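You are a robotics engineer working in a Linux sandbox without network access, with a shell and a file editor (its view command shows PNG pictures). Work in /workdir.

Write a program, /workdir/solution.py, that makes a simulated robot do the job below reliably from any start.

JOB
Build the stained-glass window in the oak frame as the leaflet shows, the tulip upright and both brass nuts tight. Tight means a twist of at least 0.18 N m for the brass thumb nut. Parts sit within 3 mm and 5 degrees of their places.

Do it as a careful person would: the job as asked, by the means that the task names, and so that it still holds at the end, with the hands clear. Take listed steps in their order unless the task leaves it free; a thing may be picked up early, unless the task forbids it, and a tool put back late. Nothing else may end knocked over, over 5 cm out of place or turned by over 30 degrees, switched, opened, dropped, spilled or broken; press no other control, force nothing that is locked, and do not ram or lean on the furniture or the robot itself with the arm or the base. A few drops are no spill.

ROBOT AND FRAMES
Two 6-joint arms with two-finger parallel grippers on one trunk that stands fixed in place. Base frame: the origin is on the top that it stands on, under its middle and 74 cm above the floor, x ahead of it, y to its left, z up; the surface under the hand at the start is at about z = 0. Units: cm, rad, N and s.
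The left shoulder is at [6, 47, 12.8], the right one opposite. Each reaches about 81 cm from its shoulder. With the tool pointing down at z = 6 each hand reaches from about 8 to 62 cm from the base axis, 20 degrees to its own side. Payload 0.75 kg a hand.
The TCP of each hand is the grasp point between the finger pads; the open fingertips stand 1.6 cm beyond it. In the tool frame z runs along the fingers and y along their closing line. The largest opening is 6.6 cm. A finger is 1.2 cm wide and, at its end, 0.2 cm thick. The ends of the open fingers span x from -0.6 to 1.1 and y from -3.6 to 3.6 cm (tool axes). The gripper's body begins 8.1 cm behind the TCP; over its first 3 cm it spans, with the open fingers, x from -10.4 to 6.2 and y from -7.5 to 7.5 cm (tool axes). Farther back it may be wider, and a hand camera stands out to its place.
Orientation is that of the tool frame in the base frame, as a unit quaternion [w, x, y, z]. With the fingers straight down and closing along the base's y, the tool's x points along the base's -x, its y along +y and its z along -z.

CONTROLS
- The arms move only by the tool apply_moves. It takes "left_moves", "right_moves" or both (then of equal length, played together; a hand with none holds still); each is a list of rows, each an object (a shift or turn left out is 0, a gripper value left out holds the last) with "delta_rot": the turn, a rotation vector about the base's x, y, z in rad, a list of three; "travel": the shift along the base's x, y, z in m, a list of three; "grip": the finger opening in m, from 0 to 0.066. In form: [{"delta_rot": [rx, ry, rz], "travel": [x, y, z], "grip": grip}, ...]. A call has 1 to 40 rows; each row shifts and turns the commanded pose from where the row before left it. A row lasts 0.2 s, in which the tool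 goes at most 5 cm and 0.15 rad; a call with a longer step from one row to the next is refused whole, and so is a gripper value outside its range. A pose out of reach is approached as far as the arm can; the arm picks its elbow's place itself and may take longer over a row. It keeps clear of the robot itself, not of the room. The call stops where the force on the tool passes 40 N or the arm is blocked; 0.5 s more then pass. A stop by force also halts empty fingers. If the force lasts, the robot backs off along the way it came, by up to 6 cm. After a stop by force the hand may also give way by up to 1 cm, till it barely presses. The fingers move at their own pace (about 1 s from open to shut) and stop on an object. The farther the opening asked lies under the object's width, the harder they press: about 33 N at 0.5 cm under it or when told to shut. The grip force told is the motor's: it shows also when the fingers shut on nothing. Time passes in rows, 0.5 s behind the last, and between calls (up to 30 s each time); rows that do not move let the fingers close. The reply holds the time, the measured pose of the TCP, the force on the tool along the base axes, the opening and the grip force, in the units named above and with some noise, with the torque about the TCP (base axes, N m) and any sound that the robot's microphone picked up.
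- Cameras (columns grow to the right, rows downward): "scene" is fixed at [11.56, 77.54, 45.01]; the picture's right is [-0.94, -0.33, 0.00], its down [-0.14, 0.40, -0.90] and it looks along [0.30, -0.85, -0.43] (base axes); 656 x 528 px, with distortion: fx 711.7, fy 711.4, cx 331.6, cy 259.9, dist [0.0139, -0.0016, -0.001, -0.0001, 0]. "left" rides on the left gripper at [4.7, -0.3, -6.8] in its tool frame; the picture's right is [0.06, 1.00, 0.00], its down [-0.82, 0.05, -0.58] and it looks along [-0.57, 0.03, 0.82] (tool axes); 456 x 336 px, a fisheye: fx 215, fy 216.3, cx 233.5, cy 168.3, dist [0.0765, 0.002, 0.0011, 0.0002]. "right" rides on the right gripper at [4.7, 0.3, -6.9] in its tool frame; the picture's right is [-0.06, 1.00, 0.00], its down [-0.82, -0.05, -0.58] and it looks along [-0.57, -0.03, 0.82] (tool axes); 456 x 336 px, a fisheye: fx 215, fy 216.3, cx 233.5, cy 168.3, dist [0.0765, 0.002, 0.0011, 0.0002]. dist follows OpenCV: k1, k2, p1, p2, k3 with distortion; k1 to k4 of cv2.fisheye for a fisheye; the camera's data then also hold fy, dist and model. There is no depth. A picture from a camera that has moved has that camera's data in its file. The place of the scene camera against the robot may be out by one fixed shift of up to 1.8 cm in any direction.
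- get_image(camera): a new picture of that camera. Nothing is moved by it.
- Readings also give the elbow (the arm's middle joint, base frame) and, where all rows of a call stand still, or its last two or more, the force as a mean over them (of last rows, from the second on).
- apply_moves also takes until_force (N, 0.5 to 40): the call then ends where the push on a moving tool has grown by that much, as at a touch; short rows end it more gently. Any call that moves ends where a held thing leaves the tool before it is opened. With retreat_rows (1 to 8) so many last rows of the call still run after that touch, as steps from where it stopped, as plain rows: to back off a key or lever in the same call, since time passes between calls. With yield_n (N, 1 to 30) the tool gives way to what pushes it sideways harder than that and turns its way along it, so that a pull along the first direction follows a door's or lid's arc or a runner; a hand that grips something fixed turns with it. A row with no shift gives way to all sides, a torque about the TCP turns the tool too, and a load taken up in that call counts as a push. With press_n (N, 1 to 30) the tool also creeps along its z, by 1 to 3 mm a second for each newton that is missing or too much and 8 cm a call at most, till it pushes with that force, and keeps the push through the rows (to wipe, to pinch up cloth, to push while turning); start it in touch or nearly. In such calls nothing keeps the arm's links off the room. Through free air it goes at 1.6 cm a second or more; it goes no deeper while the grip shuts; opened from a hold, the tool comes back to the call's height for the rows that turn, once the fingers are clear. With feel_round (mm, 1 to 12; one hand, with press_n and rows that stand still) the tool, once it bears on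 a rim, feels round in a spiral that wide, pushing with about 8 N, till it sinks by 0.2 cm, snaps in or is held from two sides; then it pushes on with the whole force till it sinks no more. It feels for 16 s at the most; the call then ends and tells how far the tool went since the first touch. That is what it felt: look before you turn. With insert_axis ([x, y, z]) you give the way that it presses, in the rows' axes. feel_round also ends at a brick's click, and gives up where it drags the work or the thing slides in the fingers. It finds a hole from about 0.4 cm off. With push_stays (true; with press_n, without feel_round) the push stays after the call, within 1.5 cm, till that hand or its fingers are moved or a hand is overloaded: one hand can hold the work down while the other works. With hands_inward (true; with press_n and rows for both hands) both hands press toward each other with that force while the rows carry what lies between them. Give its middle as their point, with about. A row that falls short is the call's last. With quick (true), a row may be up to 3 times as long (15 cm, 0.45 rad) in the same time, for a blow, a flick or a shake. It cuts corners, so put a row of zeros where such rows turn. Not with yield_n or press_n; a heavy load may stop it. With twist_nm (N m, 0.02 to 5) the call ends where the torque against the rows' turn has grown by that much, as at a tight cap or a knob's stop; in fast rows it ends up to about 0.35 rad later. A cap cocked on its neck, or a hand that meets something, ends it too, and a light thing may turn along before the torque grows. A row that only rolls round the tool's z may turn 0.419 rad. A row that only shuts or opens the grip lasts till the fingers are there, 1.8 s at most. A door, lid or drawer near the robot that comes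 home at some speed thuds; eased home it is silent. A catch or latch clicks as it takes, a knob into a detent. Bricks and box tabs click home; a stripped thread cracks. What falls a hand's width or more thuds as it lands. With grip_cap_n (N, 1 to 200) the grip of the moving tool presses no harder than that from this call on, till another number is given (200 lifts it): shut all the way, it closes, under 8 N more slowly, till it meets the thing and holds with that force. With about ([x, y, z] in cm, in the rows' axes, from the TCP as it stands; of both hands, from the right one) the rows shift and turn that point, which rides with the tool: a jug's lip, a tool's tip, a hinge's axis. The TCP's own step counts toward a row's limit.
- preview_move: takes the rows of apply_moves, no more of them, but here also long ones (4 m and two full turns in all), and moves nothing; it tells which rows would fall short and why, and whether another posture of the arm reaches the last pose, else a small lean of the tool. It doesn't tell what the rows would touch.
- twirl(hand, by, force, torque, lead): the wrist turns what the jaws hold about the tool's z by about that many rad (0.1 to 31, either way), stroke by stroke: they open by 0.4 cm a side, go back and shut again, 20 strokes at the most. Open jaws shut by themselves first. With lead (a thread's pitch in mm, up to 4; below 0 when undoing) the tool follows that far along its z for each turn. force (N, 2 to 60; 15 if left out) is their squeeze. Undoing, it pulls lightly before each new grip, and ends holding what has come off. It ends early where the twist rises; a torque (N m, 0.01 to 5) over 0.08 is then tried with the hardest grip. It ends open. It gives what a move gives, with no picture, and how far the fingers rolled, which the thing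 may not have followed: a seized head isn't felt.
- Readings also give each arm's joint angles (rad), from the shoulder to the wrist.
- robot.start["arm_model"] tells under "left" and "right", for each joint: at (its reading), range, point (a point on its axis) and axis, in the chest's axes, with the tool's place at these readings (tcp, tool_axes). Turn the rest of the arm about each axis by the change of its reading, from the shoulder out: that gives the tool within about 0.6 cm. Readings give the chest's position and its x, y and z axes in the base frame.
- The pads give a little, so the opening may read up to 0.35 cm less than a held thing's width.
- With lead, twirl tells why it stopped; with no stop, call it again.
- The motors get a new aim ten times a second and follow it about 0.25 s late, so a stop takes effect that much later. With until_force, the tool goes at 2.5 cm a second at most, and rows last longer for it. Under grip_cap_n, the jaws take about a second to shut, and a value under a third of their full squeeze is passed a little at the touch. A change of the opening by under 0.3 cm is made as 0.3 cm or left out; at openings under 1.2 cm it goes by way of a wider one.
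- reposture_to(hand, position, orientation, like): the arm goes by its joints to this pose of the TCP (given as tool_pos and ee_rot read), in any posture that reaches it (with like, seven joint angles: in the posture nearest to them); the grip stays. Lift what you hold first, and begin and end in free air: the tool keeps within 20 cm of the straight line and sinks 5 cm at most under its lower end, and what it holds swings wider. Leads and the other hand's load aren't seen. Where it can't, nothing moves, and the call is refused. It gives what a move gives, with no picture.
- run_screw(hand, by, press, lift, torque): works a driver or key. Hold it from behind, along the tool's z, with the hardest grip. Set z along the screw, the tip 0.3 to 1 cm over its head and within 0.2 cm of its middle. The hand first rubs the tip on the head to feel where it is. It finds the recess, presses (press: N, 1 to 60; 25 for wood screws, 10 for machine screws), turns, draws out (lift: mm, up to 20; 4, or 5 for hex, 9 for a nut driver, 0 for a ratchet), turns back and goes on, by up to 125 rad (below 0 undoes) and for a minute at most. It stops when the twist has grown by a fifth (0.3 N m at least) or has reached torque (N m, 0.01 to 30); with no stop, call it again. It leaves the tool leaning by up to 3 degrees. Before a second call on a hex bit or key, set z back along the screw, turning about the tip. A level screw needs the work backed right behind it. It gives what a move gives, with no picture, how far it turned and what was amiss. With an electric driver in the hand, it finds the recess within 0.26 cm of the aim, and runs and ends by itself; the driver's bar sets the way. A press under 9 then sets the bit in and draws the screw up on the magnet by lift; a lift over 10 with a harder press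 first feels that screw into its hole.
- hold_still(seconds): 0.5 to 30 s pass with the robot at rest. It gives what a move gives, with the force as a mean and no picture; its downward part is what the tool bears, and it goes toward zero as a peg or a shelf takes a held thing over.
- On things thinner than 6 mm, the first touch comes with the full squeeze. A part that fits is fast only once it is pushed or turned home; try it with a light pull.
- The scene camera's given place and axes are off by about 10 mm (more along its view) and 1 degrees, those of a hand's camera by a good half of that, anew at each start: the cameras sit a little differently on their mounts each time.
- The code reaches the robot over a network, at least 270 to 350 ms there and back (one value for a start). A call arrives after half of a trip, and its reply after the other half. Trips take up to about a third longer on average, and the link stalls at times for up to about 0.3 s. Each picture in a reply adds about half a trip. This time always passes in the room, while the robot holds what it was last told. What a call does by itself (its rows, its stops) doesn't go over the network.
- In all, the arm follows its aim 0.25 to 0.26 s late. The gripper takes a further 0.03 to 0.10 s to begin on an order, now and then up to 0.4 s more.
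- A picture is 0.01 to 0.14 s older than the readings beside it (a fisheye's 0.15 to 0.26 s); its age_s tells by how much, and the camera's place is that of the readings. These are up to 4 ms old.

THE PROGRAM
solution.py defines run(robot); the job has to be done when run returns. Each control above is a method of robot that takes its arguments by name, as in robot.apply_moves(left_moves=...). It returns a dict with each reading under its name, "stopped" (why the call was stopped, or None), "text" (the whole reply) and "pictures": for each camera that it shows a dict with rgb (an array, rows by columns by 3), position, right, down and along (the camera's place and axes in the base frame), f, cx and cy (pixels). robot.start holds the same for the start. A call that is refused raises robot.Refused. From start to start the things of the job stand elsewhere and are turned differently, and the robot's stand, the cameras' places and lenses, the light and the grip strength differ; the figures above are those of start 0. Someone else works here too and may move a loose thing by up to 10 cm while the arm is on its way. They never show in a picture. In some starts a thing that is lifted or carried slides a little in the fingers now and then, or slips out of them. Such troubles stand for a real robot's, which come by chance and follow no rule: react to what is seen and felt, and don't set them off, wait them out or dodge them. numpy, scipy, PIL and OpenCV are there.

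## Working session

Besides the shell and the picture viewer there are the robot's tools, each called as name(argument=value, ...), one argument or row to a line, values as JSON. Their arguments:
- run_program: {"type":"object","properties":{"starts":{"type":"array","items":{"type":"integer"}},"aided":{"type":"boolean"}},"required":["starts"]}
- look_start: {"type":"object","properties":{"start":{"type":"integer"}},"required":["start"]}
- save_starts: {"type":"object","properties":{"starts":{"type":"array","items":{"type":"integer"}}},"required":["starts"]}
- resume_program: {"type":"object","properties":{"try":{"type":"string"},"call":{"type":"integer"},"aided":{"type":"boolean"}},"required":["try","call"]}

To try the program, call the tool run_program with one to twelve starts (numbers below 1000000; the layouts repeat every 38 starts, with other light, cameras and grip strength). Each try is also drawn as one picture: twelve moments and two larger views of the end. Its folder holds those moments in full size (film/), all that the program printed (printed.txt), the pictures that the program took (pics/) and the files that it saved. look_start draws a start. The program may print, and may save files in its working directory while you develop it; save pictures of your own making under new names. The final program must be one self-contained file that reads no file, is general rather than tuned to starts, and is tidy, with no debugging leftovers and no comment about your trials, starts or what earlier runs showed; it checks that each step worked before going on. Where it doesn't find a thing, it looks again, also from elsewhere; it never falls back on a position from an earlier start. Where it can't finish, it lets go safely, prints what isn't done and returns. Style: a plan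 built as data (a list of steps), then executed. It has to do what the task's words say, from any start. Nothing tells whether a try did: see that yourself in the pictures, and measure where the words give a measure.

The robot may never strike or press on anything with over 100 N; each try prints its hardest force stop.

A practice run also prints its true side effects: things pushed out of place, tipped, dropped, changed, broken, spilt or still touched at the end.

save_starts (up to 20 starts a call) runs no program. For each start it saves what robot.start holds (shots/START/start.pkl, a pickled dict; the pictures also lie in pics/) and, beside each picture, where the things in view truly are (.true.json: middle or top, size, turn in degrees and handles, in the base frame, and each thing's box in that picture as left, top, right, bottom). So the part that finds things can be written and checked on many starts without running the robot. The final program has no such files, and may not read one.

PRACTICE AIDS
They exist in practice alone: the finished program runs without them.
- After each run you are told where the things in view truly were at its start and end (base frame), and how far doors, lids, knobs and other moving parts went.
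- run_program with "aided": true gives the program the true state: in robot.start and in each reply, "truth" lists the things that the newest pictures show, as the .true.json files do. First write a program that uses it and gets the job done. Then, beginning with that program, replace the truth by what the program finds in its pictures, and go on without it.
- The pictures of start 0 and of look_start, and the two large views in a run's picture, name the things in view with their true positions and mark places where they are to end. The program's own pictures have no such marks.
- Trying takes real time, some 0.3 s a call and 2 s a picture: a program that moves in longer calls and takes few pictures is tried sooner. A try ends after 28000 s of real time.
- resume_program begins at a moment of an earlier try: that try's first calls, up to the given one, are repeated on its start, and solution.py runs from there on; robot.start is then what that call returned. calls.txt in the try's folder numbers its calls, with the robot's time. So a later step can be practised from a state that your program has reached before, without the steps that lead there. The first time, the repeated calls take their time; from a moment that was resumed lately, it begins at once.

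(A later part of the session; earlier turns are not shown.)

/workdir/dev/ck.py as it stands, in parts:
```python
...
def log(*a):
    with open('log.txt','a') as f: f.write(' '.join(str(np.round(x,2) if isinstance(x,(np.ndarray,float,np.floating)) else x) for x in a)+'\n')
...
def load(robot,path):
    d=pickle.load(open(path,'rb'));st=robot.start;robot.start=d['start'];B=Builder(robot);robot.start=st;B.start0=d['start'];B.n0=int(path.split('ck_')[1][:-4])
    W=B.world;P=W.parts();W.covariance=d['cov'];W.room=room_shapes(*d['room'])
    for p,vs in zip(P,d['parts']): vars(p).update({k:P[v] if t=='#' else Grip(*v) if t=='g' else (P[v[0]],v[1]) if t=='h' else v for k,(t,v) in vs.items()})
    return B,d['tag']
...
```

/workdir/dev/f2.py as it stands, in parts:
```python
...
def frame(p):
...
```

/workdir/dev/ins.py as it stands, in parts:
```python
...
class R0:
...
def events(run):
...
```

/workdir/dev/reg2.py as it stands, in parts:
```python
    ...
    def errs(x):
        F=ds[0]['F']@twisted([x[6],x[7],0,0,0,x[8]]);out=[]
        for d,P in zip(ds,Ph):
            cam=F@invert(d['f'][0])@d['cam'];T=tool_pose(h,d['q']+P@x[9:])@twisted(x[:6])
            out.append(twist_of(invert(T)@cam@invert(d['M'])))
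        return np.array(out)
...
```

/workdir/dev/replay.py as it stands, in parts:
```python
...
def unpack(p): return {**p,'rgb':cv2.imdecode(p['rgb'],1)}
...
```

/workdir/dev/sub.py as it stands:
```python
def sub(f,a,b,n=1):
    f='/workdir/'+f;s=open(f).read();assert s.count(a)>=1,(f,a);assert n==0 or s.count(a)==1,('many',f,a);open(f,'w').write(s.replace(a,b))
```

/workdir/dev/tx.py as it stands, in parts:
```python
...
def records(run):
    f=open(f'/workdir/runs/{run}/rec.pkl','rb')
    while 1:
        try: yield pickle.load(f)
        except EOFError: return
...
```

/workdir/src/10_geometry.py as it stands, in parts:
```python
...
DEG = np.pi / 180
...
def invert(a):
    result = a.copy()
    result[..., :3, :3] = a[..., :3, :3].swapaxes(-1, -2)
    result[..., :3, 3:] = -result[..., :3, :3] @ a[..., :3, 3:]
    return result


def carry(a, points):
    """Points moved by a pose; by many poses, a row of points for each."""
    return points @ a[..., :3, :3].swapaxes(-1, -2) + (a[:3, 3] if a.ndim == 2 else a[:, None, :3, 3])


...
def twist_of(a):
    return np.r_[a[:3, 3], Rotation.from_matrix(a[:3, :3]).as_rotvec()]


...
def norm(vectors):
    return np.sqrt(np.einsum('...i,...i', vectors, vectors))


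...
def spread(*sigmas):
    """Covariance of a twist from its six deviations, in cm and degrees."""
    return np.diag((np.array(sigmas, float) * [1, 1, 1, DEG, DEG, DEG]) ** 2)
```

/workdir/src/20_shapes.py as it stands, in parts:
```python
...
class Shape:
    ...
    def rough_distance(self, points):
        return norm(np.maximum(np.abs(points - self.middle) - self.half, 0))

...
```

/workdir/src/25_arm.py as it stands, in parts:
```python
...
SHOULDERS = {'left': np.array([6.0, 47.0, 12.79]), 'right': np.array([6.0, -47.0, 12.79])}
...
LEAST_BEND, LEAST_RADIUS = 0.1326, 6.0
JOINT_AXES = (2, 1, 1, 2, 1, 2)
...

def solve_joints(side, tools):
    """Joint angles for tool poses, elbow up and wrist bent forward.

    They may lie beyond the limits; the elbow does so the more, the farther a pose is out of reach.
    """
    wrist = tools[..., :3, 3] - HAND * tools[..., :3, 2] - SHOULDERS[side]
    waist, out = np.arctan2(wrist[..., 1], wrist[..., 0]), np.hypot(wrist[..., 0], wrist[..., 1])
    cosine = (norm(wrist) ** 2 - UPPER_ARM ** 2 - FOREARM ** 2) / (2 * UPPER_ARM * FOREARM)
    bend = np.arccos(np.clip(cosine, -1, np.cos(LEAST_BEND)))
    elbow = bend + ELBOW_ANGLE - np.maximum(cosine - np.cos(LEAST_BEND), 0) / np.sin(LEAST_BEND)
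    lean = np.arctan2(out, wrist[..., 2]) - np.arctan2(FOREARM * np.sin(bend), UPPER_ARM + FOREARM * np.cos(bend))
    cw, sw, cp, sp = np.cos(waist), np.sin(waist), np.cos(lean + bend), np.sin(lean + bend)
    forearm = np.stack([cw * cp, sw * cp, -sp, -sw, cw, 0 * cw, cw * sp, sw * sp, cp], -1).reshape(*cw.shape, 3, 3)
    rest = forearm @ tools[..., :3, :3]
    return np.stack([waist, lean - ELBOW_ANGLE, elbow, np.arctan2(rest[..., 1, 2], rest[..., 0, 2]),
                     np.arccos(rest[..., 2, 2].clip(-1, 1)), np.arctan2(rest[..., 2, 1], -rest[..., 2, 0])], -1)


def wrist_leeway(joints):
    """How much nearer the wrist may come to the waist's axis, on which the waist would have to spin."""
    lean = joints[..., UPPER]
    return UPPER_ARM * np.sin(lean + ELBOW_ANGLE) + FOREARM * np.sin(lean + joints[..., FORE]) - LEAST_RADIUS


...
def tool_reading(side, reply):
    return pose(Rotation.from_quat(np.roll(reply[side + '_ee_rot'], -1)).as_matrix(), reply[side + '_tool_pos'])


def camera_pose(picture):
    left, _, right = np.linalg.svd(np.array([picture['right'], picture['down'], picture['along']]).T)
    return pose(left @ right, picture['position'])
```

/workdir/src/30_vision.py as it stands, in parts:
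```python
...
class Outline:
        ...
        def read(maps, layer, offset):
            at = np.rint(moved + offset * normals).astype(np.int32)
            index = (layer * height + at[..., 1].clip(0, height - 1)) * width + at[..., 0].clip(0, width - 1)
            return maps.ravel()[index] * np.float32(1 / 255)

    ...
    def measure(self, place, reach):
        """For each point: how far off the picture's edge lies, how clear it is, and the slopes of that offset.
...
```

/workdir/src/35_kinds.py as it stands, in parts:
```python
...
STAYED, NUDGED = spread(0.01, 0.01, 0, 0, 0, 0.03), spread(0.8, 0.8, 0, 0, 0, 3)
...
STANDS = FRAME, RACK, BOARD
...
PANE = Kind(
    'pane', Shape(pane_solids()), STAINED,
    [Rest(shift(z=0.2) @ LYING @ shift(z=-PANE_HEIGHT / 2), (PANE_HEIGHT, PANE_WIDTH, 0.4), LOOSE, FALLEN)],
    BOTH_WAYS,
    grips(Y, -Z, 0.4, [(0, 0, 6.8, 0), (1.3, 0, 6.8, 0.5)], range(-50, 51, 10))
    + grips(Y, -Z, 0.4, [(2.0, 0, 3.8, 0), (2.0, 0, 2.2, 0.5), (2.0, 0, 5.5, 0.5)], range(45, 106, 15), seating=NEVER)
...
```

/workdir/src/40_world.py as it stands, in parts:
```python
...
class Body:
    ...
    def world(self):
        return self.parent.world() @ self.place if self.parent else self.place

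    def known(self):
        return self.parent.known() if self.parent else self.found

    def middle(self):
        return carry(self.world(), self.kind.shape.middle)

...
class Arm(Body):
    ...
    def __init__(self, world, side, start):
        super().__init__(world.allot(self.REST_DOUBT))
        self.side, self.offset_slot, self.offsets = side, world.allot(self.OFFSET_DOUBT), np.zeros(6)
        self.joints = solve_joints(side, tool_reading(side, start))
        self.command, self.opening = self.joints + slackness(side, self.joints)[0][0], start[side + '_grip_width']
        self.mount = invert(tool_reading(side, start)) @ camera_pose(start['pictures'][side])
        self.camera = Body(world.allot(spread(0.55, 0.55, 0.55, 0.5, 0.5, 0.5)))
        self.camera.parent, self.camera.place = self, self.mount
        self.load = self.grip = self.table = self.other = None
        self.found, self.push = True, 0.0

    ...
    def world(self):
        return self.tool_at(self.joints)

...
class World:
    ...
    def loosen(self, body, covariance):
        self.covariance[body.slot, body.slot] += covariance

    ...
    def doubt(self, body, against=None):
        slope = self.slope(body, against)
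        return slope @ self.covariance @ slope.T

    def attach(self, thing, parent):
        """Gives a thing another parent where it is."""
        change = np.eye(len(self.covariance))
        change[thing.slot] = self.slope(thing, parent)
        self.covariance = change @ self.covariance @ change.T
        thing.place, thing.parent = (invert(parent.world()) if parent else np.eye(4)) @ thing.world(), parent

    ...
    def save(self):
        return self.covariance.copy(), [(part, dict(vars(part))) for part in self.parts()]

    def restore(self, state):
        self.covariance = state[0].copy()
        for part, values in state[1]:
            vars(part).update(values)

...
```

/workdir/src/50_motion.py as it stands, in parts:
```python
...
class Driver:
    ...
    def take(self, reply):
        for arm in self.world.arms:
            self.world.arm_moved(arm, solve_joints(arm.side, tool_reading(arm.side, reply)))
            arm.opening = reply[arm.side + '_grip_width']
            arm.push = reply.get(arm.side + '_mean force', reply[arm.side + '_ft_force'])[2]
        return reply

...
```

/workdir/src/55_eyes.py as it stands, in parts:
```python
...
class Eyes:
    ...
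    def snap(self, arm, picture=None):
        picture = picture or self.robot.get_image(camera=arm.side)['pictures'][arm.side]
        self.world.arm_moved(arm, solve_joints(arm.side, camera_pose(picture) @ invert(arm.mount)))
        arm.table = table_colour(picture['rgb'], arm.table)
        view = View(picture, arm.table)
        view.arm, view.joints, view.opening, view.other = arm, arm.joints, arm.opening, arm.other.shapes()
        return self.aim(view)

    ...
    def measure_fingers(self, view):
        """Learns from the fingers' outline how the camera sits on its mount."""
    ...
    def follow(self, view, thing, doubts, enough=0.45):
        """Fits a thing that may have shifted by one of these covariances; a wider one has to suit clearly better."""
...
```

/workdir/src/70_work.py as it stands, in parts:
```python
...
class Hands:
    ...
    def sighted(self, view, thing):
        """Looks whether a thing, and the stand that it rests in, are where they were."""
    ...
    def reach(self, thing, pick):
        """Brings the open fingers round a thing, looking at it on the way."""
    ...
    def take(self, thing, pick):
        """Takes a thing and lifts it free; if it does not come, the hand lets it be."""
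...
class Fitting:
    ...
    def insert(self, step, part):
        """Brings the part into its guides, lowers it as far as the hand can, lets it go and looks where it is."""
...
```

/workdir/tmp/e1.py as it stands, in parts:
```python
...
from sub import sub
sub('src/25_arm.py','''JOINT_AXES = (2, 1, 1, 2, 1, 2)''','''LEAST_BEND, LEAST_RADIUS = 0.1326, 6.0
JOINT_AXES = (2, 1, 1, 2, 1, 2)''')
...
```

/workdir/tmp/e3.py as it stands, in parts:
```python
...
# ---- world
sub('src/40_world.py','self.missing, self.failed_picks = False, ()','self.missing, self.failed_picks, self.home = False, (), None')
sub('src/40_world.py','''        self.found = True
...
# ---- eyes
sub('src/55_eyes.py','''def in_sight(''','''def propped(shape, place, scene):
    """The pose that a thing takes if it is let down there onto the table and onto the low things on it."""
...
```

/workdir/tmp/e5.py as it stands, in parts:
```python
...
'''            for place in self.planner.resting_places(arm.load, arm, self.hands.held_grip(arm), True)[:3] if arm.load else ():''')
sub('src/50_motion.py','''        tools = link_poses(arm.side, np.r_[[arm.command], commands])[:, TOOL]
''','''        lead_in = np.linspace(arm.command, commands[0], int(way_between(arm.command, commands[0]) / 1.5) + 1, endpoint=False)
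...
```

```bash
cd /workdir/dev && cat > sl.py <<'E'
import re,glob,sys,numpy as np
for f in sorted(sum((glob.glob(f'/workdir/runs/{g}_*/log.txt') for g in sys.argv[1:]),[])):
    L=open(f).read().split('\n');step=-1;prev=None;side=None;pics={};errs=[]
    for l in L:
        m=re.match(r'STEP (\d+)',l)
        if m: step=int(m[1])
        if step>1: break
        m=re.match(r'  reach \d+ .*\] (left|right)',l)
        if m: nxt=m[1][0]
        if l.startswith('  shut'): side=nxt;errs.append(None)
        m=re.match(r'  pic (\d+) (.) (.*)',l)
        if m: pics[int(m[1])]=(m[2],m[3])
        m=re.match(r'    held-err (\d+) \[(.*)\]',l)
        if m: errs.append((int(m[1]),np.array(m[2].split(),float),side))
    for a,b in zip(errs,errs[1:]):
        if a and b and np.linalg.norm(a[1]-b[1])>0.7 and a[0] in pics:
            print(f.split('/')[-2],a[0],'own' if pics[a[0]][0]==a[2] else 'OTHER','%.1f -> %.1f'%(a[1][2],b[1][2]),'next at',b[0],'|',pics[a[0]][1])
E
python3 sl.py 023 024 025 026
```

```text
024_start633 81 own -0.0 -> -1.5 next at 83 |  lo0.89 lo0.89
024_start645 80 own 0.1 -> -0.8 next at 82 |  lo0.73 lo0.67
024_start645 82 own -0.8 -> -0.1 next at 84 |  lo0.68 lo0.69 lo0.69
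025_start609 86 own -0.2 -> 0.6 next at 89 |  lo0.77
025_start609 89 own 0.6 -> -0.1 next at 91 |  lo0.85 lo0.89
025_start624 66 own 0.1 -> 0.1 next at 70 |  lo0.89
025_start633 60 own 0.1 -> -2.4 next at 62 |  lo0.87 lo0.89
025_start633 67 own -2.5 -> -0.3 next at 68 |  lo0.69 lo0.73 lo0.73 lo0.75
025_start633 98 own -0.1 -> -1.2 next at 99 |  lo0.73 lo0.75
025_start633 104 own -1.2 -> -0.2 next at 105 |  lo0.71 lo0.65 lo0.64 lo0.74
026_start662 76 own -0.6 -> -0.3 next at 80 |  lo0.84 lo0.88
026_start662 106 own -0.1 -> -2.0 next at 107 |  lo0.72 lo0.79
026_start662 107 OTHER -2.0 -> -1.0 next at 126 |  oa0.74 lo0.68 lo0.69 lo0.69 lo0.72
026_start662 126 own -1.0 -> -2.4 next at 127 |  lo0.69 lo0.69 lo0.70 lo0.76
026_start662 127 OTHER -2.4 -> -0.0 next at 129 |  oa0.83 lo0.62 lo0.63 lo0.65 lo0.65
026_start662 129 own -0.0 -> -2.5 next at 130 |  lo0.68 lo0.67 lo0.72 lo0.78
026_start662 134 own -2.6 -> -3.7 next at 135 |  lo0.76 lo0.82
026_start662 140 own -3.7 -> 0.0 next at 146 |  lo0.65 lo0.64 lo0.63 lo0.67
026_start662 146 own 0.0 -> -3.2 next at 147 |  lo0.63 lo0.60 lo0.61 lo0.74
026_start662 147 OTHER -3.2 -> 0.4 next at 149 |  oa0.58 oa0.57 lo0.74 lo0.80
026_start662 149 own 0.4 -> -2.4 next at 150 |  lo0.67 lo0.68 lo0.73 lo0.78
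026_start662 150 OTHER -2.4 -> -0.0 next at 168 |  oa0.59 oa0.58 lo0.78 lo0.81
026_start672 80 own 0.1 -> -0.4 next at 87 |  lo0.73
026_start678 45 OTHER 0.3 -> -2.2 next at 49 |  oa0.33 oa0.34 lo0.63 lo0.65 lo0.78
026_start678 49 own -2.2 -> -1.4 next at 50 |  lo0.56 lo0.67 lo0.70 lo0.69
026_start678 64 own -1.2 -> 0.2 next at 65 |  lo0.68 lo0.69 lo0.65 lo0.75
026_start678 148 OTHER -0.1 -> -3.2 next at 154 |  oa0.69 oa0.69 lo0.61 lo0.69 lo0.68 lo0.68
026_start678 154 OTHER -3.2 -> -0.0 next at 159 |  oa0.67 oa0.68 lo0.56 lo0.55 lo0.56 lo0.69
026_start680 93 OTHER 0.1 -> 3.0 next at 112 |  oa0.79 lo0.57 lo0.54 lo0.56 lo0.54 lo0.61
026_start680 112 own 3.0 -> 2.0 next at 113 |  lo0.85 lo0.85
026_start680 113 OTHER 2.0 -> -0.0 next at 118 |  oa0.59 oa0.60 lo0.62 lo0.46 lo0.36 lo0.00 lo0.57
026_start680 127 OTHER -0.0 -> -1.3 next at 132 |  oa0.69 oa0.69 lo0.51 lo0.49 lo0.23 lo0.22 lo0.50
026_start680 133 OTHER -1.3 -> -0.2 next at 138 |  oa0.42 oa0.45 lo0.74 lo0.51 lo0.31 lo0.50 lo0.56
```

```bash
cd /workdir/dev && sed -n '/^class Outline/,/^def fit/p' ../src/30_vision.py; cat > a.py <<'E'
from ins import *
run='026_start678';R=records(run)
ck=[e for e in events(run)][0]['ck'];print(ck)
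B,_=load(R0(None),f'/workdir/runs/{run}/ck_{ck}.pkl');W,F,E,D=B.world,B.fitting,B.eyes,B.driver
A={a.side:a for a in W.arms}
for i in range(ck+1,43):
    n,k,r=R[i]
    if n!='get_image': D.take(r)
v=E.snap(A['left'],unpack(R[42][2]['pictures']['left']));a=A['left']
print('joints',a.joints,'offsets deg',a.offsets/DEG,R[40][2]['left_joint angles'])
print('doubt',np.sqrt(np.diag(W.doubt(a.camera,B.frame)))*[1,1,1,57,57,57])
c0=invert(B.frame.world())@a.camera.world()
for s in (0,0.5,1,2):
    st=W.save();W.loosen(a,spread(s,s,s,2.5*s,2.5*s,2.5*s));f=E.measure(v,B.frame);print(s,f.quality,f.amount,twist_of(invert(c0)@invert(B.frame.world())@a.camera.world())*[1,1,1,57,57,57]);W.restore(st)
E
python3 a.py
```

```text
class Outline:
    """The edge points of a shape that a view should show, with the materials on their two sides."""

    def __init__(self, view, shape, place, others, wanted=None, gap=3.5):
        self.view, self.place = view, place
        relative = invert(view.pose) @ place
        sight = shape.points - invert(relative)[:3, 3]
        distance = norm(sight)
        facing = np.einsum('nij,nj->ni', shape.sides, sight) < 0
        scale = view.focal[0] * norm(np.cross(shape.tangents, sight)) / distance ** 2
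        use = np.where(shape.soft, facing[:, 0] != facing[:, 1], facing.any(1)) & (shape.spacing * scale > gap)
        use &= view.shows(view.project(carry(relative, shape.points)))
        if wanted is not None:
            use &= wanted(shape.points)
        index = np.flatnonzero(use)
        self.points, self.tangents = shape.points[index], shape.tangents[index]
        pixels, normals = self.projected(place)
        probes = np.concatenate([pixels, pixels - 1.4 * normals, pixels + 1.4 * normals])
        depth, owner, material, normal = (a.reshape(3, len(index), *a.shape[1:]) for a in
                                          view.cast(view.rays(probes), [(shape, place)] + others + view.robot_parts))
        distance = distance[index]
        seen = (depth[0] > distance - 0.06) & (owner[1:] == 0).any(0)
        seen &= ~((owner[1:] > 0) & (depth[1:] < distance - 0.8)).any(0)
        distinct = material[1] != material[2]
        bent = np.einsum('ni,ni->n', normal[1], normal[2]) < 0.9
        seen &= distinct | bent | (np.abs(depth[1] - depth[2]) > 1.0)
        weight = np.where(distinct, 1.0, np.where(bent, 0.45, 0.2))
        weight *= np.where(carry(place, self.points)[:, 2] < 0.15, 0.4, 1.0)
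        self.points, self.tangents, self.weight = self.points[seen], self.tangents[seen], weight[seen]
        self.left, self.right, self.index = material[1, seen], material[2, seen], index[seen]
        self.edge, self.outward = shape.edge[self.index], 1.0 * (owner[1, seen] == 0) - (owner[2, seen] == 0)

    def projected(self, place):
        relative = invert(self.view.pose) @ place
        pixels = self.view.project(carry(relative, self.points))
        along = unit(self.view.project(carry(relative, self.points + 0.01 * self.tangents)) - pixels)
        return pixels, along[:, ::-1] * (-1, 1)

    def slopes(self, place):
        """How the pixels move with a twist of the shape."""
        relative = invert(self.view.pose) @ place
        moves = np.concatenate([np.broadcast_to(np.eye(3), (len(self.points), 3, 3)),
                                np.cross(np.eye(3), self.points[:, None])], 1)
        moved = self.view.project(carry(relative, self.points[:, None] + 1e-4 * moves))
        return ((moved - self.view.project(carry(relative, self.points))[:, None]) / 1e-4).transpose(0, 2, 1)

    def rate(self, place, twists, blur):
        """A rough mark for how well each of many twists of the shape suits the picture."""
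        pick = slice(None, None, len(self.points) // 220 + 1)
        pixels, normals = (a[pick] for a in self.projected(place))
        moved = pixels + (twists @ self.slopes(place)[pick].reshape(-1, 6).T).reshape(len(twists), -1, 2)
        width, height = self.view.size

        def read(maps, layer, offset):
            at = np.rint(moved + offset * normals).astype(np.int32)
            index = (layer * height + at[..., 1].clip(0, height - 1)) * width + at[..., 0].clip(0, width - 1)
            return maps.ravel()[index] * np.float32(1 / 255)

        materials, left, right, reach = self.view.materials(blur), self.left[pick], self.right[pick], 1 + blur
        direction = np.rint(np.arctan2(normals[:, 1], normals[:, 0]) * 8 / np.pi).astype(int) % 8
        on_left, on_right = read(materials, left, -reach), read(materials, right, reach)
        mark = read(self.view.edges(blur), direction, 0) * (0.4 + on_left * on_right) + 0.3 * (on_left + on_right)
        mark -= 0.25 * (left != right) * (read(materials, left, reach) + read(materials, right, -reach))
        return mark @ self.weight[pick] * pick.step

    def measure(self, place, reach):
        """For each point: how far off the picture's edge lies, how clear it is, and the slopes of that offset.

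        The last of the seven slopes is for a picture that shows the whole outline a little too wide or too narrow.
        """
        pixels, normals = self.projected(place)
        steps = np.arange(-reach - 2, reach + 2.01, 0.5)
        line = pixels[:, None] + steps[:, None] * normals[:, None]
        along = normals[:, None, ::-1] * (-1.3, 1.3)
        tones = sum(look_up(self.view.tones(), line + k * along) for k in (-1, 0, 1)) / 3
        contrast = norm(tones[:, 5:-3] - tones[:, 3:-5])
        width, height = self.view.size
        at = np.rint(line).astype(int).clip(0, (width - 1, height - 1))
        suits = [self.view.materials(0)[side[:, None], at[..., 1], at[..., 0]] / 255 for side in (self.left, self.right)]
        support = np.sqrt((0.15 + 0.85 * np.maximum(suits[0][:, :-8], suits[0][:, 1:-7]))
                          * (0.15 + 0.85 * np.maximum(suits[1][:, 8:], suits[1][:, 7:-1])))
        strength = contrast * 11 / np.sqrt(tones[:, 4:-4].mean(2) + 8)
        steps, clear = steps[4:-4], support * np.maximum(strength - 2, 0) / (strength + 6)
        peak = np.zeros(contrast.shape, bool)
        peak[:, 1:-1] = (contrast[:, 1:-1] >= contrast[:, :-2]) & (contrast[:, 1:-1] > contrast[:, 2:])
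        best = (peak * clear * np.exp(-0.5 * (steps / (0.7 * reach)) ** 2)).argmax(1).clip(1, len(steps) - 2)
        rows = np.arange(len(best))
        before, top, after = (contrast[rows, best + k] for k in (-1, 0, 1))
        offset = steps[best] + 0.25 * np.clip((before - after) / (before - 2 * top + after - 1e-6), -1, 1)
        return offset, (peak * clear)[rows, best], np.c_[np.einsum('ni,nij->nj', normals, self.slopes(place)), self.outward]


Fit = namedtuple('Fit', 'place information pull quality amount')
LEAST_DOUBT = spread(*[0.002] * 3, *[0.01] * 3)
BLEED = 0.4
MODEL_DOUBT = spread(*[0.012] * 3, *[0.03] * 3)


def agreement(offset, clear):
    """How well the picture bears out edge points, from 0 to 1."""
    return np.minimum(clear / 0.5, 1) * np.exp(-0.5 * (offset / 0.7) ** 2)


def outlines_of(views, shape, place, others, wanted=None):
    outlines = [Outline(view, shape, place, others, wanted) for view in views]
    return [outline for outline in outlines if len(outline.points) > 3]


def search(outlines, place, covariance, offset):
    """The twist that suits the pictures best, by ever narrower random trials about the prior's `offset`."""
    slopes = np.concatenate([outline.slopes(place) for outline in outlines])
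    firmness = np.linalg.inv(covariance)
    twist, doubt = np.zeros(6), covariance * 1.5
    for _ in range(7):
        reach = np.sqrt(np.einsum('nij,jk,nik->n', slopes, doubt, slopes).mean())
        blur = 5.0 if reach > 14 else 2.5 if reach > 5 else 1.0
        trials = twist + RANDOM.standard_normal((500, 6)) @ np.linalg.cholesky(doubt).T
        trials[0] = twist
        marks = sum(outline.rate(place, trials, blur) for outline in outlines)
        marks -= 0.4 * np.einsum('ni,ij,nj->n', trials - offset, firmness, trials - offset)
        best = trials[np.argsort(-marks)[:25]]
        twist, doubt = best[:12].mean(0), np.cov(best.T) * 1.3 + doubt * 0.04
        if reach < 1.2:
            break
    return twist


def fit(views, shape, expected, covariance, others, wanted=None):
37
joints [-0.95  0.52  1.49 -0.75  0.42  0.83] offsets deg [ 0.53  1.51 -0.57 -2.96  2.19 -2.73] [0.953, 0.522, 0.0, 1.496, 0.756, 0.421, -0.833]
doubt [0.2  0.18 0.18 0.33 0.39 0.33]
0 0.7802693440651602 217.70000000000005 [ 0.4   1.33 -0.7  -3.19  1.74  1.16]
0.5 0.7960110978548395 218.05 [ 0.4   1.26 -0.7  -3.43  1.69  1.12]
1 0.7925717628789619 219.4 [ 0.39  1.25 -0.7  -3.46  1.69  1.11]
2 0.801091563162384 216.95000000000002 [ 0.39  1.26 -0.7  -3.45  1.7   1.12]
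```

```bash
cd /workdir && cat > dev/e7.py <<'E'
from sub import sub
sub('src/25_arm.py','def solve_joints(side, tools):','def solve_joints(side, tools, least_bend=LEAST_BEND):')
sub('src/25_arm.py','np.clip(cosine, -1, np.cos(LEAST_BEND))','np.clip(cosine, -1, np.cos(least_bend))')
sub('src/25_arm.py','np.maximum(cosine - np.cos(LEAST_BEND), 0)','np.maximum(cosine - np.cos(least_bend), 0)')
sub('src/25_arm.py','''def wrist_leeway(''','''def read_joints(side, tool):
    """The joint angles for a pose that the robot has told, even if the arm is all but stretched."""
    return solve_joints(side, tool, 0.0)


def as_told(side, joints):
    """Joint angles as the robot counts them: seven, and mirrored for the left arm."""
    return [float(angle) for angle in np.insert(joints * np.where(np.array(JOINT_AXES) == 2, -np.sign(SHOULDERS[side][1]), 1), 2, 0)]


def wrist_leeway(''')
sub('src/40_world.py','solve_joints(side, tool_reading(side, start))','read_joints(side, tool_reading(side, start))')
sub('src/50_motion.py','solve_joints(arm.side, tool_reading(arm.side, reply))','read_joints(arm.side, tool_reading(arm.side, reply))')
sub('src/55_eyes.py','solve_joints(arm.side, camera_pose(picture)','read_joints(arm.side, camera_pose(picture)')
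E
rm -rf src_old11; cp -r src src_old11; cd /workdir && PYTHONPATH=dev python3 dev/e7.py && cd dev && cat > lift.py <<'E'
from ins import *
for d in sorted(sum((glob.glob('/workdir/runs/'+g+'*') for g in sys.argv[1].split(',')),[])):
    run=os.path.basename(d);R=records(run);ck=None
    for l in open(d+'/log.txt').read().split('\n'):
        m=re.match(r"CK (\d+) ",l)
        if m: ck=int(m[1]);reach=None
        if l.startswith((' SEARCH',' HANDOVER',' PUTDOWN',' DRAG')): ck=None
        m=re.match(r"  reach (\d+) (.*) \[([^\]]*)\] (left|right)",l)
        if m: reach=(np.array(m[3].split(),float),m[4])
        m=re.match(r"  shut (\d+) (\S+)",l)
        if m and ck and reach:
            B,_=load(R0(None),f'{d}/ck_{ck}.pkl');W,E,D,H=B.world,B.eyes,B.driver,B.hands;A={a.side:a for a in W.arms};arm=A[reach[1]]
            t=min((t for t in W.things if t.known()),key=lambda t:norm(t.middle()-reach[0]));s=int(m[1]);c0=ck;ck=None
            near=[o for o in W.things if o.kind in STANDS and o is not t and o.kind.shape.rough_distance(carry(invert(o.world()),carry(t.world(),t.kind.shape.corners))).min()<1]
            if not near or (t.kind is PANE and len(sys.argv)<3): continue
            for i in range(c0+1,s+1):
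                n,k,r=R[i]
                if n=='get_image':
                    v=E.snap(A[k['camera']],unpack(r['pictures'][k['camera']]));E.measure_fingers(v);H.sighted(v,t)
                else: D.take(r)
            st=W.save();q0=[E.measure(v,o) for o in near];W.restore(st)
            W.attach(t,arm);arm.load=t
            for o in near: W.loosen(o,spread(.3,.3,0,0,0,1.5))
            if R[s+2][0]!='get_image': continue
            D.take(R[s+1][2]);v=E.snap(arm,unpack(R[s+2][2]['pictures'][arm.side]))
            q=[E.follow(v,o,(STAYED,NUDGED)) for o in near]
            print(run,s,t.name[:6],m[2],[(o.name[:5],'%.2f/%d -> %.2f/%d'%(a.quality,a.amount,b.quality,b.amount)) for o,a,b in zip(near,q0,q)],flush=True)
E
(timeout 500 python3 lift.py 025 > /tmp/l25.txt 2>&1 &) ; timeout 500 python3 lift.py 026 > /tmp/l26.txt 2>&1; sleep 5; cat /tmp/l25.txt /tmp/l26.txt | sed 's/_start/ /' | tr -d "[]()'," | paste - - 
```

```text
025 609 35 long s 1.16 strip 0.94/59 -> 0.90/11	025 609 64 long s 1.16 strip 0.84/44 -> 0.78/20
025 609 494 top ra 2.32 strip 0.97/54 -> 0.95/51	025 616 33 long s 1.17 strip 0.91/73 -> 0.94/43
025 616 578 top ra 2.31 strip 0.28/36 -> 0.96/20	025 618 35 long s 1.18 strip 0.85/145 -> 0.75/110
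025 618 86 long s 0.84 strip 0.77/121 -> 0.78/92	025 618 598 brass  2.46 strip 0.92/207 -> 0.92/166
025 623 33 long s 1.15 strip 0.95/57 -> 0.00/0	025 623 64 long s 1.15 strip 0.91/30 -> 0.82/16
025 624 34 long s 1.15 strip 0.91/68 -> 0.92/36	025 624 64 long s 1.15 strip 0.94/38 -> 0.85/15
025 624 266 short  0.78 strip 0.72/114 -> 0.75/101	025 625 33 long s 1.16 strip 0.94/52 -> 0.00/0
025 625 64 long s 1.16 strip 0.86/53 -> 0.80/31	025 625 406 short  0.79 strip 0.90/105 -> 0.94/93
025 625 618 top ra 2.3 strip 0.88/72 -> 0.93/39	025 626 36 long s 1.15 strip 0.91/71 -> 0.88/40
025 626 66 long s 1.15 strip 0.97/36 -> 0.00/0	025 626 352 short  0.8 strip 0.85/51 -> 0.86/33
025 626 550 short  0.8 strip 0.89/128 -> 0.91/129	025 626 692 top ra 2.34 strip 0.66/49 -> 0.52/25
025 628 33 long s 1.15 strip 0.94/59 -> 1.00/5	025 628 66 long s 1.15 strip 0.94/39 -> 0.95/13
025 631 35 long s 1.15 strip 0.93/36 -> 0.00/0	025 631 64 long s 1.15 strip 0.96/43 -> 0.00/0
025 631 644 top ra 2.29 strip 0.72/139 -> 0.87/56	025 632 35 long s 1.15 strip 0.93/68 -> 0.83/34
025 632 91 long s 1.15 strip 0.97/36 -> 0.00/0	025 632 505 top ra 2.3 strip 0.62/62 -> 0.67/84
025 632 557 brass  2.5 strip 0.87/75 -> 0.86/63	025 632 687 brass  2.5 strip 0.61/171 -> 0.71/119
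025 633 134 long s 1.15 strip 0.86/47 -> 0.76/16	025 633 437 short  0.77 strip 0.81/145 -> 0.80/124
025 645 150 long s 1.15 strip 0.94/70 -> 0.93/73	025 645 375 short  0.79 strip 0.85/120 -> 0.83/68
025 645 442 short  0.79 strip 0.76/71 -> 0.84/20	025 645 795 brass  2.3 strip 0.85/126 -> 0.89/84
026 650 36 long s 1.17 strip 0.73/140 -> 0.71/103	026 661 34 long s 1.17 strip 0.94/57 -> 0.97/4
026 661 64 long s 1.17 strip 0.91/29 -> 0.77/16	026 661 579 top ra 2.32 strip 0.62/41 -> 0.55/11
026 662 34 long s 1.15 strip 0.91/77 -> 0.65/30	026 667 35 long s 1.17 strip 0.93/72 -> 0.86/32
026 667 97 long s 1.17 strip 0.95/35 -> 0.00/0	026 667 595 short  0.79 strip 0.67/62 -> 0.53/30
026 667 840 top ra 2.33 strip 0.64/57 -> 0.39/43	026 667 1132 brass  2.35 strip 0.87/151 -> 0.89/128
026 671 111 long s 1.15 strip 0.87/44 -> 0.82/9	026 671 465 short  0.8 strip 0.72/118 -> 0.80/125
026 672 33 long s 1.16 strip 0.94/47 -> 0.00/0	026 672 64 long s 1.16 strip 0.93/32 -> 0.90/16
026 672 510 short  5.88 strip 0.89/86 -> 0.89/84	026 672 666 top ra 2.3 strip 0.88/68 -> 0.91/70
026 674 212 long s 1.15 strip 0.85/71 -> 0.86/74	026 676 34 long s 0.83 strip 0.82/117 -> 0.85/85
026 676 96 long s 0.83 strip 0.83/91 -> 0.84/72	026 676 462 top ra 2.35 strip 0.68/65 -> 0.63/43
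026 676 610 brass  2.32 strip 0.82/52 -> 0.78/23	026 678 35 long s 1.15 strip 0.88/29 -> 0.00/0
026 678 235 long s 1.15 strip 0.88/44 -> 0.77/14	026 680 35 long s 1.16 strip 0.92/60 -> 0.00/0
026 680 64 long s 1.16 strip 0.93/36 -> 0.00/0	026 680 553 top ra 2.31 strip 0.80/175 -> 0.83/145
026 680 722 brass  2.72 strip 0.75/162 -> 0.08/177	026 681 34 long s 1.16 strip 0.89/71 -> 0.87/39
026 681 71 long s 1.16 strip 0.91/43 -> 0.87/18	026 681 550 top ra 2.3 strip 0.79/108 -> 0.78/83
026 682 35 long s 1.16 strip 0.92/68 -> 0.77/32	026 682 90 long s 1.16 strip 0.90/27 -> 0.83/14
026 682 344 short  0.79 strip 0.75/118 -> 0.71/108	026 682 412 short  0.78 strip 0.90/123 -> 0.87/92
026 682 586 top ra 2.31 strip 0.90/51 -> 0.88/42	
```

```bash
cd /workdir; wc -l src/*.py; cat src/25_arm.py src/50_motion.py
```

```text
    98 src/10_geometry.py
   193 src/20_shapes.py
   110 src/25_arm.py
   315 src/30_vision.py
   105 src/35_kinds.py
   173 src/40_world.py
   119 src/45_clear.py
   133 src/50_motion.py
   383 src/55_eyes.py
   156 src/57_survey.py
   254 src/60_plan.py
   502 src/70_work.py
    82 src/80_shift.py
   132 src/90_run.py
  2755 total


# ---------------------------------------------------------------- the arms' geometry

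SHOULDERS = {'left': np.array([6.0, 47.0, 12.79]), 'right': np.array([6.0, -47.0, 12.79])}
UPPER_ARM, ELBOW_ANGLE, FOREARM, HAND = 30.594, 0.1974, 30.0, 19.98
LEAST_BEND, LEAST_RADIUS = 0.1326, 6.0
JOINT_AXES = (2, 1, 1, 2, 1, 2)
JOINT_PLACES = np.array([(0, 0, 0), (0, 0, 0), (UPPER_ARM * np.sin(ELBOW_ANGLE), 0, UPPER_ARM * np.cos(ELBOW_ANGLE)),
                         (0, 0, FOREARM), (0, 0, 0), (0, 0, HAND)])
WAIST, UPPER, FORE, ROLL, WRIST, TOOL = range(6)
LINK_WEIGHTS = ((UPPER, (1, 0, 17), 8.8), (FORE, (0, 0, 15), 7.8), (TOOL, (-1, 0, -12), 8.8))
SAG = np.array([0.0, 2.4, 2.0, 19.0, 7.0, 0.0]) * 1e-3
FRICTION, LOAD_FRICTION = np.array([2.2, 4.0, 5.2, 2.7, 2.1, 2.2]) * 1e-3, np.array([0, 1.2, 0, 0, 0, 0]) * 1e-3


def joint_limits(side):
    """The range that is used; toward the middle the waist ends where the arm would meet the trunk."""
    waist = (-1.31, 0.9) if side == 'left' else (-0.9, 1.31)
    return np.array([waist, (-1.3, 1.18), (0.36, 2.8), (-2.98, 2.98), (0.25, 2.14), (-2.98, 2.98)]).T


def link_poses(side, joints):
    """The six links' poses for rows of joint angles; the last is the tool's."""
    joints = np.atleast_2d(joints)
    steps = np.tile(np.eye(4), (6, len(joints), 1, 1))
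    for step, axis, angles, place in zip(steps, JOINT_AXES, joints.T, JOINT_PLACES):
        i, j = (axis + 1) % 3, (axis + 2) % 3
        step[:, i, i] = step[:, j, j] = np.cos(angles)
        step[:, j, i], step[:, i, j], step[:, :3, 3] = np.sin(angles), -np.sin(angles), place
    steps[0, :, :3, 3] = SHOULDERS[side]
    return np.stack(list(itertools.accumulate(steps, np.matmul)), 1)


def tool_pose(side, joints):
    return link_poses(side, joints)[0, TOOL]


def solve_joints(side, tools, least_bend=LEAST_BEND):
    """Joint angles for tool poses, elbow up and wrist bent forward.

    They may lie beyond the limits; the elbow does so the more, the farther a pose is out of reach.
    """
    wrist = tools[..., :3, 3] - HAND * tools[..., :3, 2] - SHOULDERS[side]
    waist, out = np.arctan2(wrist[..., 1], wrist[..., 0]), np.hypot(wrist[..., 0], wrist[..., 1])
    cosine = (norm(wrist) ** 2 - UPPER_ARM ** 2 - FOREARM ** 2) / (2 * UPPER_ARM * FOREARM)
    bend = np.arccos(np.clip(cosine, -1, np.cos(least_bend)))
    elbow = bend + ELBOW_ANGLE - np.maximum(cosine - np.cos(least_bend), 0) / np.sin(LEAST_BEND)
    lean = np.arctan2(out, wrist[..., 2]) - np.arctan2(FOREARM * np.sin(bend), UPPER_ARM + FOREARM * np.cos(bend))
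    cw, sw, cp, sp = np.cos(waist), np.sin(waist), np.cos(lean + bend), np.sin(lean + bend)
    forearm = np.stack([cw * cp, sw * cp, -sp, -sw, cw, 0 * cw, cw * sp, sw * sp, cp], -1).reshape(*cw.shape, 3, 3)
    rest = forearm @ tools[..., :3, :3]
    return np.stack([waist, lean - ELBOW_ANGLE, elbow, np.arctan2(rest[..., 1, 2], rest[..., 0, 2]),
                     np.arccos(rest[..., 2, 2].clip(-1, 1)), np.arctan2(rest[..., 2, 1], -rest[..., 2, 0])], -1)


def read_joints(side, tool):
    """The joint angles for a pose that the robot has told, even if the arm is all but stretched."""
    return solve_joints(side, tool, 0.0)


def as_told(side, joints):
    """Joint angles as the robot counts them: seven, and mirrored for the left arm."""
    return [float(angle) for angle in np.insert(joints * np.where(np.array(JOINT_AXES) == 2, -np.sign(SHOULDERS[side][1]), 1), 2, 0)]


def wrist_leeway(joints):
    """How much nearer the wrist may come to the waist's axis, on which the waist would have to spin."""
    lean = joints[..., UPPER]
    return UPPER_ARM * np.sin(lean + ELBOW_ANGLE) + FOREARM * np.sin(lean + joints[..., FORE]) - LEAST_RADIUS


def joint_room(side, joints):
    """How far the joints are from their nearest limit; 12 cm of the arm's reach count as a rad."""
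    low, high = joint_limits(side)
    bend = joints[..., FORE] - ELBOW_ANGLE
    spare = (UPPER_ARM + FOREARM) / 8 * (bend * np.abs(bend) - (low[FORE] - ELBOW_ANGLE) ** 2)
    room = np.minimum(joints - low, high - joints)
    room[..., FORE] = np.minimum(np.minimum(spare, wrist_leeway(joints) - 2.0) / 12, high[FORE] - joints[..., FORE])
    return room.min(-1)


def within_limits(side, joints):
    low, high = joint_limits(side)
    return joints.clip(low - 0.03, high + 0.03)


def joint_twists(links):
    """The twist, in the base frame, that each joint gives the tool per rad."""
    axes = np.array([link[:3, axis] for link, axis in zip(links, JOINT_AXES)])
    return np.c_[np.cross(links[:, :3, 3], axes), axes].T


def slackness(side, joints):
    """For rows of joint angles: how far each joint sags behind its command, and how far friction holds it back."""
    links, torque = link_poses(side, joints), np.zeros(np.atleast_2d(joints).shape)
    for link, centre, weight in LINK_WEIGHTS:
        at = carry(links[:, link], np.array([centre], float))[:, 0]
        for joint in range(link + 1):
            torque[:, joint] += weight * np.cross(links[:, joint, :3, JOINT_AXES[joint]], at - links[:, joint, :3, 3])[:, 2] / 100
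    return SAG * torque, FRICTION + LOAD_FRICTION * np.abs(torque)


def tool_reading(side, reply):
    return pose(Rotation.from_quat(np.roll(reply[side + '_ee_rot'], -1)).as_matrix(), reply[side + '_tool_pos'])


def camera_pose(picture):
    left, _, right = np.linalg.svd(np.array([picture['right'], picture['down'], picture['along']]).T)
    return pose(left @ right, picture['position'])


# ---------------------------------------------------------------- moving

EMPTY = 0.12


def paced(side, points, step, spin):
    """Points along a dense path of joint angles, one for each row, that start and end gently."""
    tools = link_poses(side, points)[:, TOOL]
    turns = norm(Rotation.from_matrix(tools[1:, :3, :3] @ tools[:-1, :3, :3].swapaxes(1, 2)).as_rotvec())
    effort = np.max([norm(np.diff(tools[:, :3, 3], axis=0)) / step, turns / spin,
                     np.abs(np.diff(points, axis=0)).max(1) / (1.5 * spin)], 0)
    effort = np.r_[0, np.cumsum(effort + 1e-9)]
    speeds = np.r_[0.25, 0.65, np.ones(max(0, int(np.ceil(effort[-1] - 1.8)))), 0.65, 0.25]
    marks = np.cumsum(speeds) / speeds.sum() * effort[-1]
    return np.array([np.interp(marks, effort, column) for column in points.T]).T


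def straight(arm, start, end, count=12):
    """The readings along the straight way between two poses of the tool."""
    return arm.joints_for(np.array([blend(start, end, share) for share in np.linspace(0, 1, count)]))


class Driver:
    """Moves the arms, and makes up for their sag and for the friction in their joints."""

    def __init__(self, robot, world):
        self.robot, self.world, self.stop = robot, world, None

    def take(self, reply):
        for arm in self.world.arms:
            self.world.arm_moved(arm, read_joints(arm.side, tool_reading(arm.side, reply)))
            arm.opening = reply[arm.side + '_grip_width']
            arm.push = reply.get(arm.side + '_mean force', reply[arm.side + '_ft_force'])[2]
        return reply

    def check_loads(self):
        for arm in self.world.arms:
            if arm.load and arm.opening < EMPTY:
                thing, arm.load = arm.load, None
                self.world.lose(thing)
                raise Trouble(f'the {thing.name} has slipped out of the fingers')

    def play(self, arm, rows, **options):
        """Plays rows, and tells whether they ran to their end."""
        for first in range(0, len(rows), 40):
            try:
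                reply = self.take(self.robot.apply_moves(**{arm.side + '_moves': rows[first:first + 40]}, **options))
            except self.robot.Refused as refusal:
                arm.command = arm.joints + slackness(arm.side, arm.joints)[0][0]
                raise Trouble(f'a move was refused: {refusal}')
            self.stop = reply['stopped'] or ('out of reach' if 'out of reach' in reply['text'] else None)
            if self.stop:
                if arm.load:
                    self.take(self.robot.hold_still(seconds=0.6))
                arm.command = arm.joints + slackness(arm.side, arm.joints)[0][0]
            self.check_loads()
            if self.stop:
                return False
        return True

    def command(self, arm, commands, **options):
        lead_in = np.linspace(arm.command, commands[0], int(way_between(arm.command, commands[0]) / 1.5) + 1, endpoint=False)
        tools = link_poses(arm.side, np.r_[lead_in, commands])[:, TOOL]
        steps = np.diff(np.round(tools[:, :3, 3] - tools[0, :3, 3], 2), axis=0) / 100
        rows = [{'travel': list(step), 'delta_rot': list(twist_of(b @ invert(a))[3:])}
                for step, a, b in zip(steps, tools, tools[1:])] + [{}, {}]
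        arm.command = commands[-1].copy()
        return self.play(arm, rows, **options)

    def follow(self, arm, joints, touching=False, **options):
        """Leads the readings through these rows of joint angles."""
        start, lead, commands = arm.joints, np.zeros(6), []
        for a, b, sag, friction in zip(np.r_[[start], joints], joints, *slackness(arm.side, joints)):
            lead = np.clip(lead + (b - a) / 0.0015, -1, 1)
            commands.append(b + sag + friction * lead)
        whole = self.command(arm, np.array(commands), **options)
        if whole and not touching:
            self.anchor(arm, lead * (np.abs(lead) == 1) * (np.abs(joints - start).max(0) > 0.004))
        return whole

    def anchor(self, arm, turned):
        """Corrects what is thought to be commanded by where the joints came to rest, given how they last turned."""
        (sag,), (friction,) = slackness(arm.side, arm.joints)
        arm.command += 0.7 * np.abs(turned) * (arm.joints + sag + friction * turned - arm.command)
        arm.command = arm.command.clip(arm.joints + sag - 1.3 * friction, arm.joints + sag + 1.3 * friction)

    def relax(self, arm):
        """Takes the strain off an arm that bears on something."""
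        self.follow(arm, np.tile(arm.joints, (2, 1)), touching=True)

    def glide(self, arm, target, step=1.2, **options):
        """Moves the tool straight to a pose."""
        points = straight(arm, arm.world(), target)
        if joint_room(arm.side, points).min() < -0.06:
            raise Trouble('a pose is out of reach')
        return self.follow(arm, paced(arm.side, within_limits(arm.side, points), step, 0.06 * step), **options)

    def settle(self, arm, target, onward, **options):
        """Brings the tool to a pose such that every joint arrives turning as it will on the way onward."""
        goal = arm.joints_for(target)
        way = arm.joints_for(shift(*onward) @ target) - goal
        if joint_room(arm.side, goal) < -0.03 or np.abs(goal - arm.joints).max() > 1.0:
            raise Trouble('a pose is out of reach')
        before = goal - np.where(way < 0, -1, 1) * np.maximum(np.abs(way), 0.005)
        legs = [paced(arm.side, np.linspace(a, b, 12), 1.2, 0.07) for a, b in ((arm.joints, before), (before, goal))]
        return self.follow(arm, np.concatenate(legs), **options)

    def travel(self, arm, goal):
        """Brings an arm to these readings, round whatever is in the way."""
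        load = arm.load and (arm.load.kind.shape, arm.load.place)
        for pace in (1.5, 0.8):
            for margin in (2.5, 1.8, 1.2, 0.7):
                path = find_path(arm, within_limits(arm.side, goal), self.world.obstacles(arm), load, margin)
                if path:
                    break
            else:
                raise Trouble(f'the {arm.side} arm finds no way')
            legs = [paced(arm.side, np.linspace(a, b, 30), pace * margin, 0.12) for a, b in zip(path, path[1:])]
            if self.follow(arm, np.concatenate(legs)):
                return
        raise Trouble(f'the {arm.side} arm is stopped on its way')

    def park(self, arm):
        outward = np.sign(SHOULDERS[arm.side][1])
        goal = solve_joints(arm.side, shift(30, 42 * outward, 33) @ turn(Z, -0.3 * outward) @ turn(Y, np.pi - 0.3))
        if way_between(arm.joints, goal) > 6:
            self.travel(arm, goal)

    def grip(self, arm, opening):
        if opening == 0 or abs(opening - arm.opening) > 0.1:
            self.play(arm, [{'grip': opening / 100}, {}])
```

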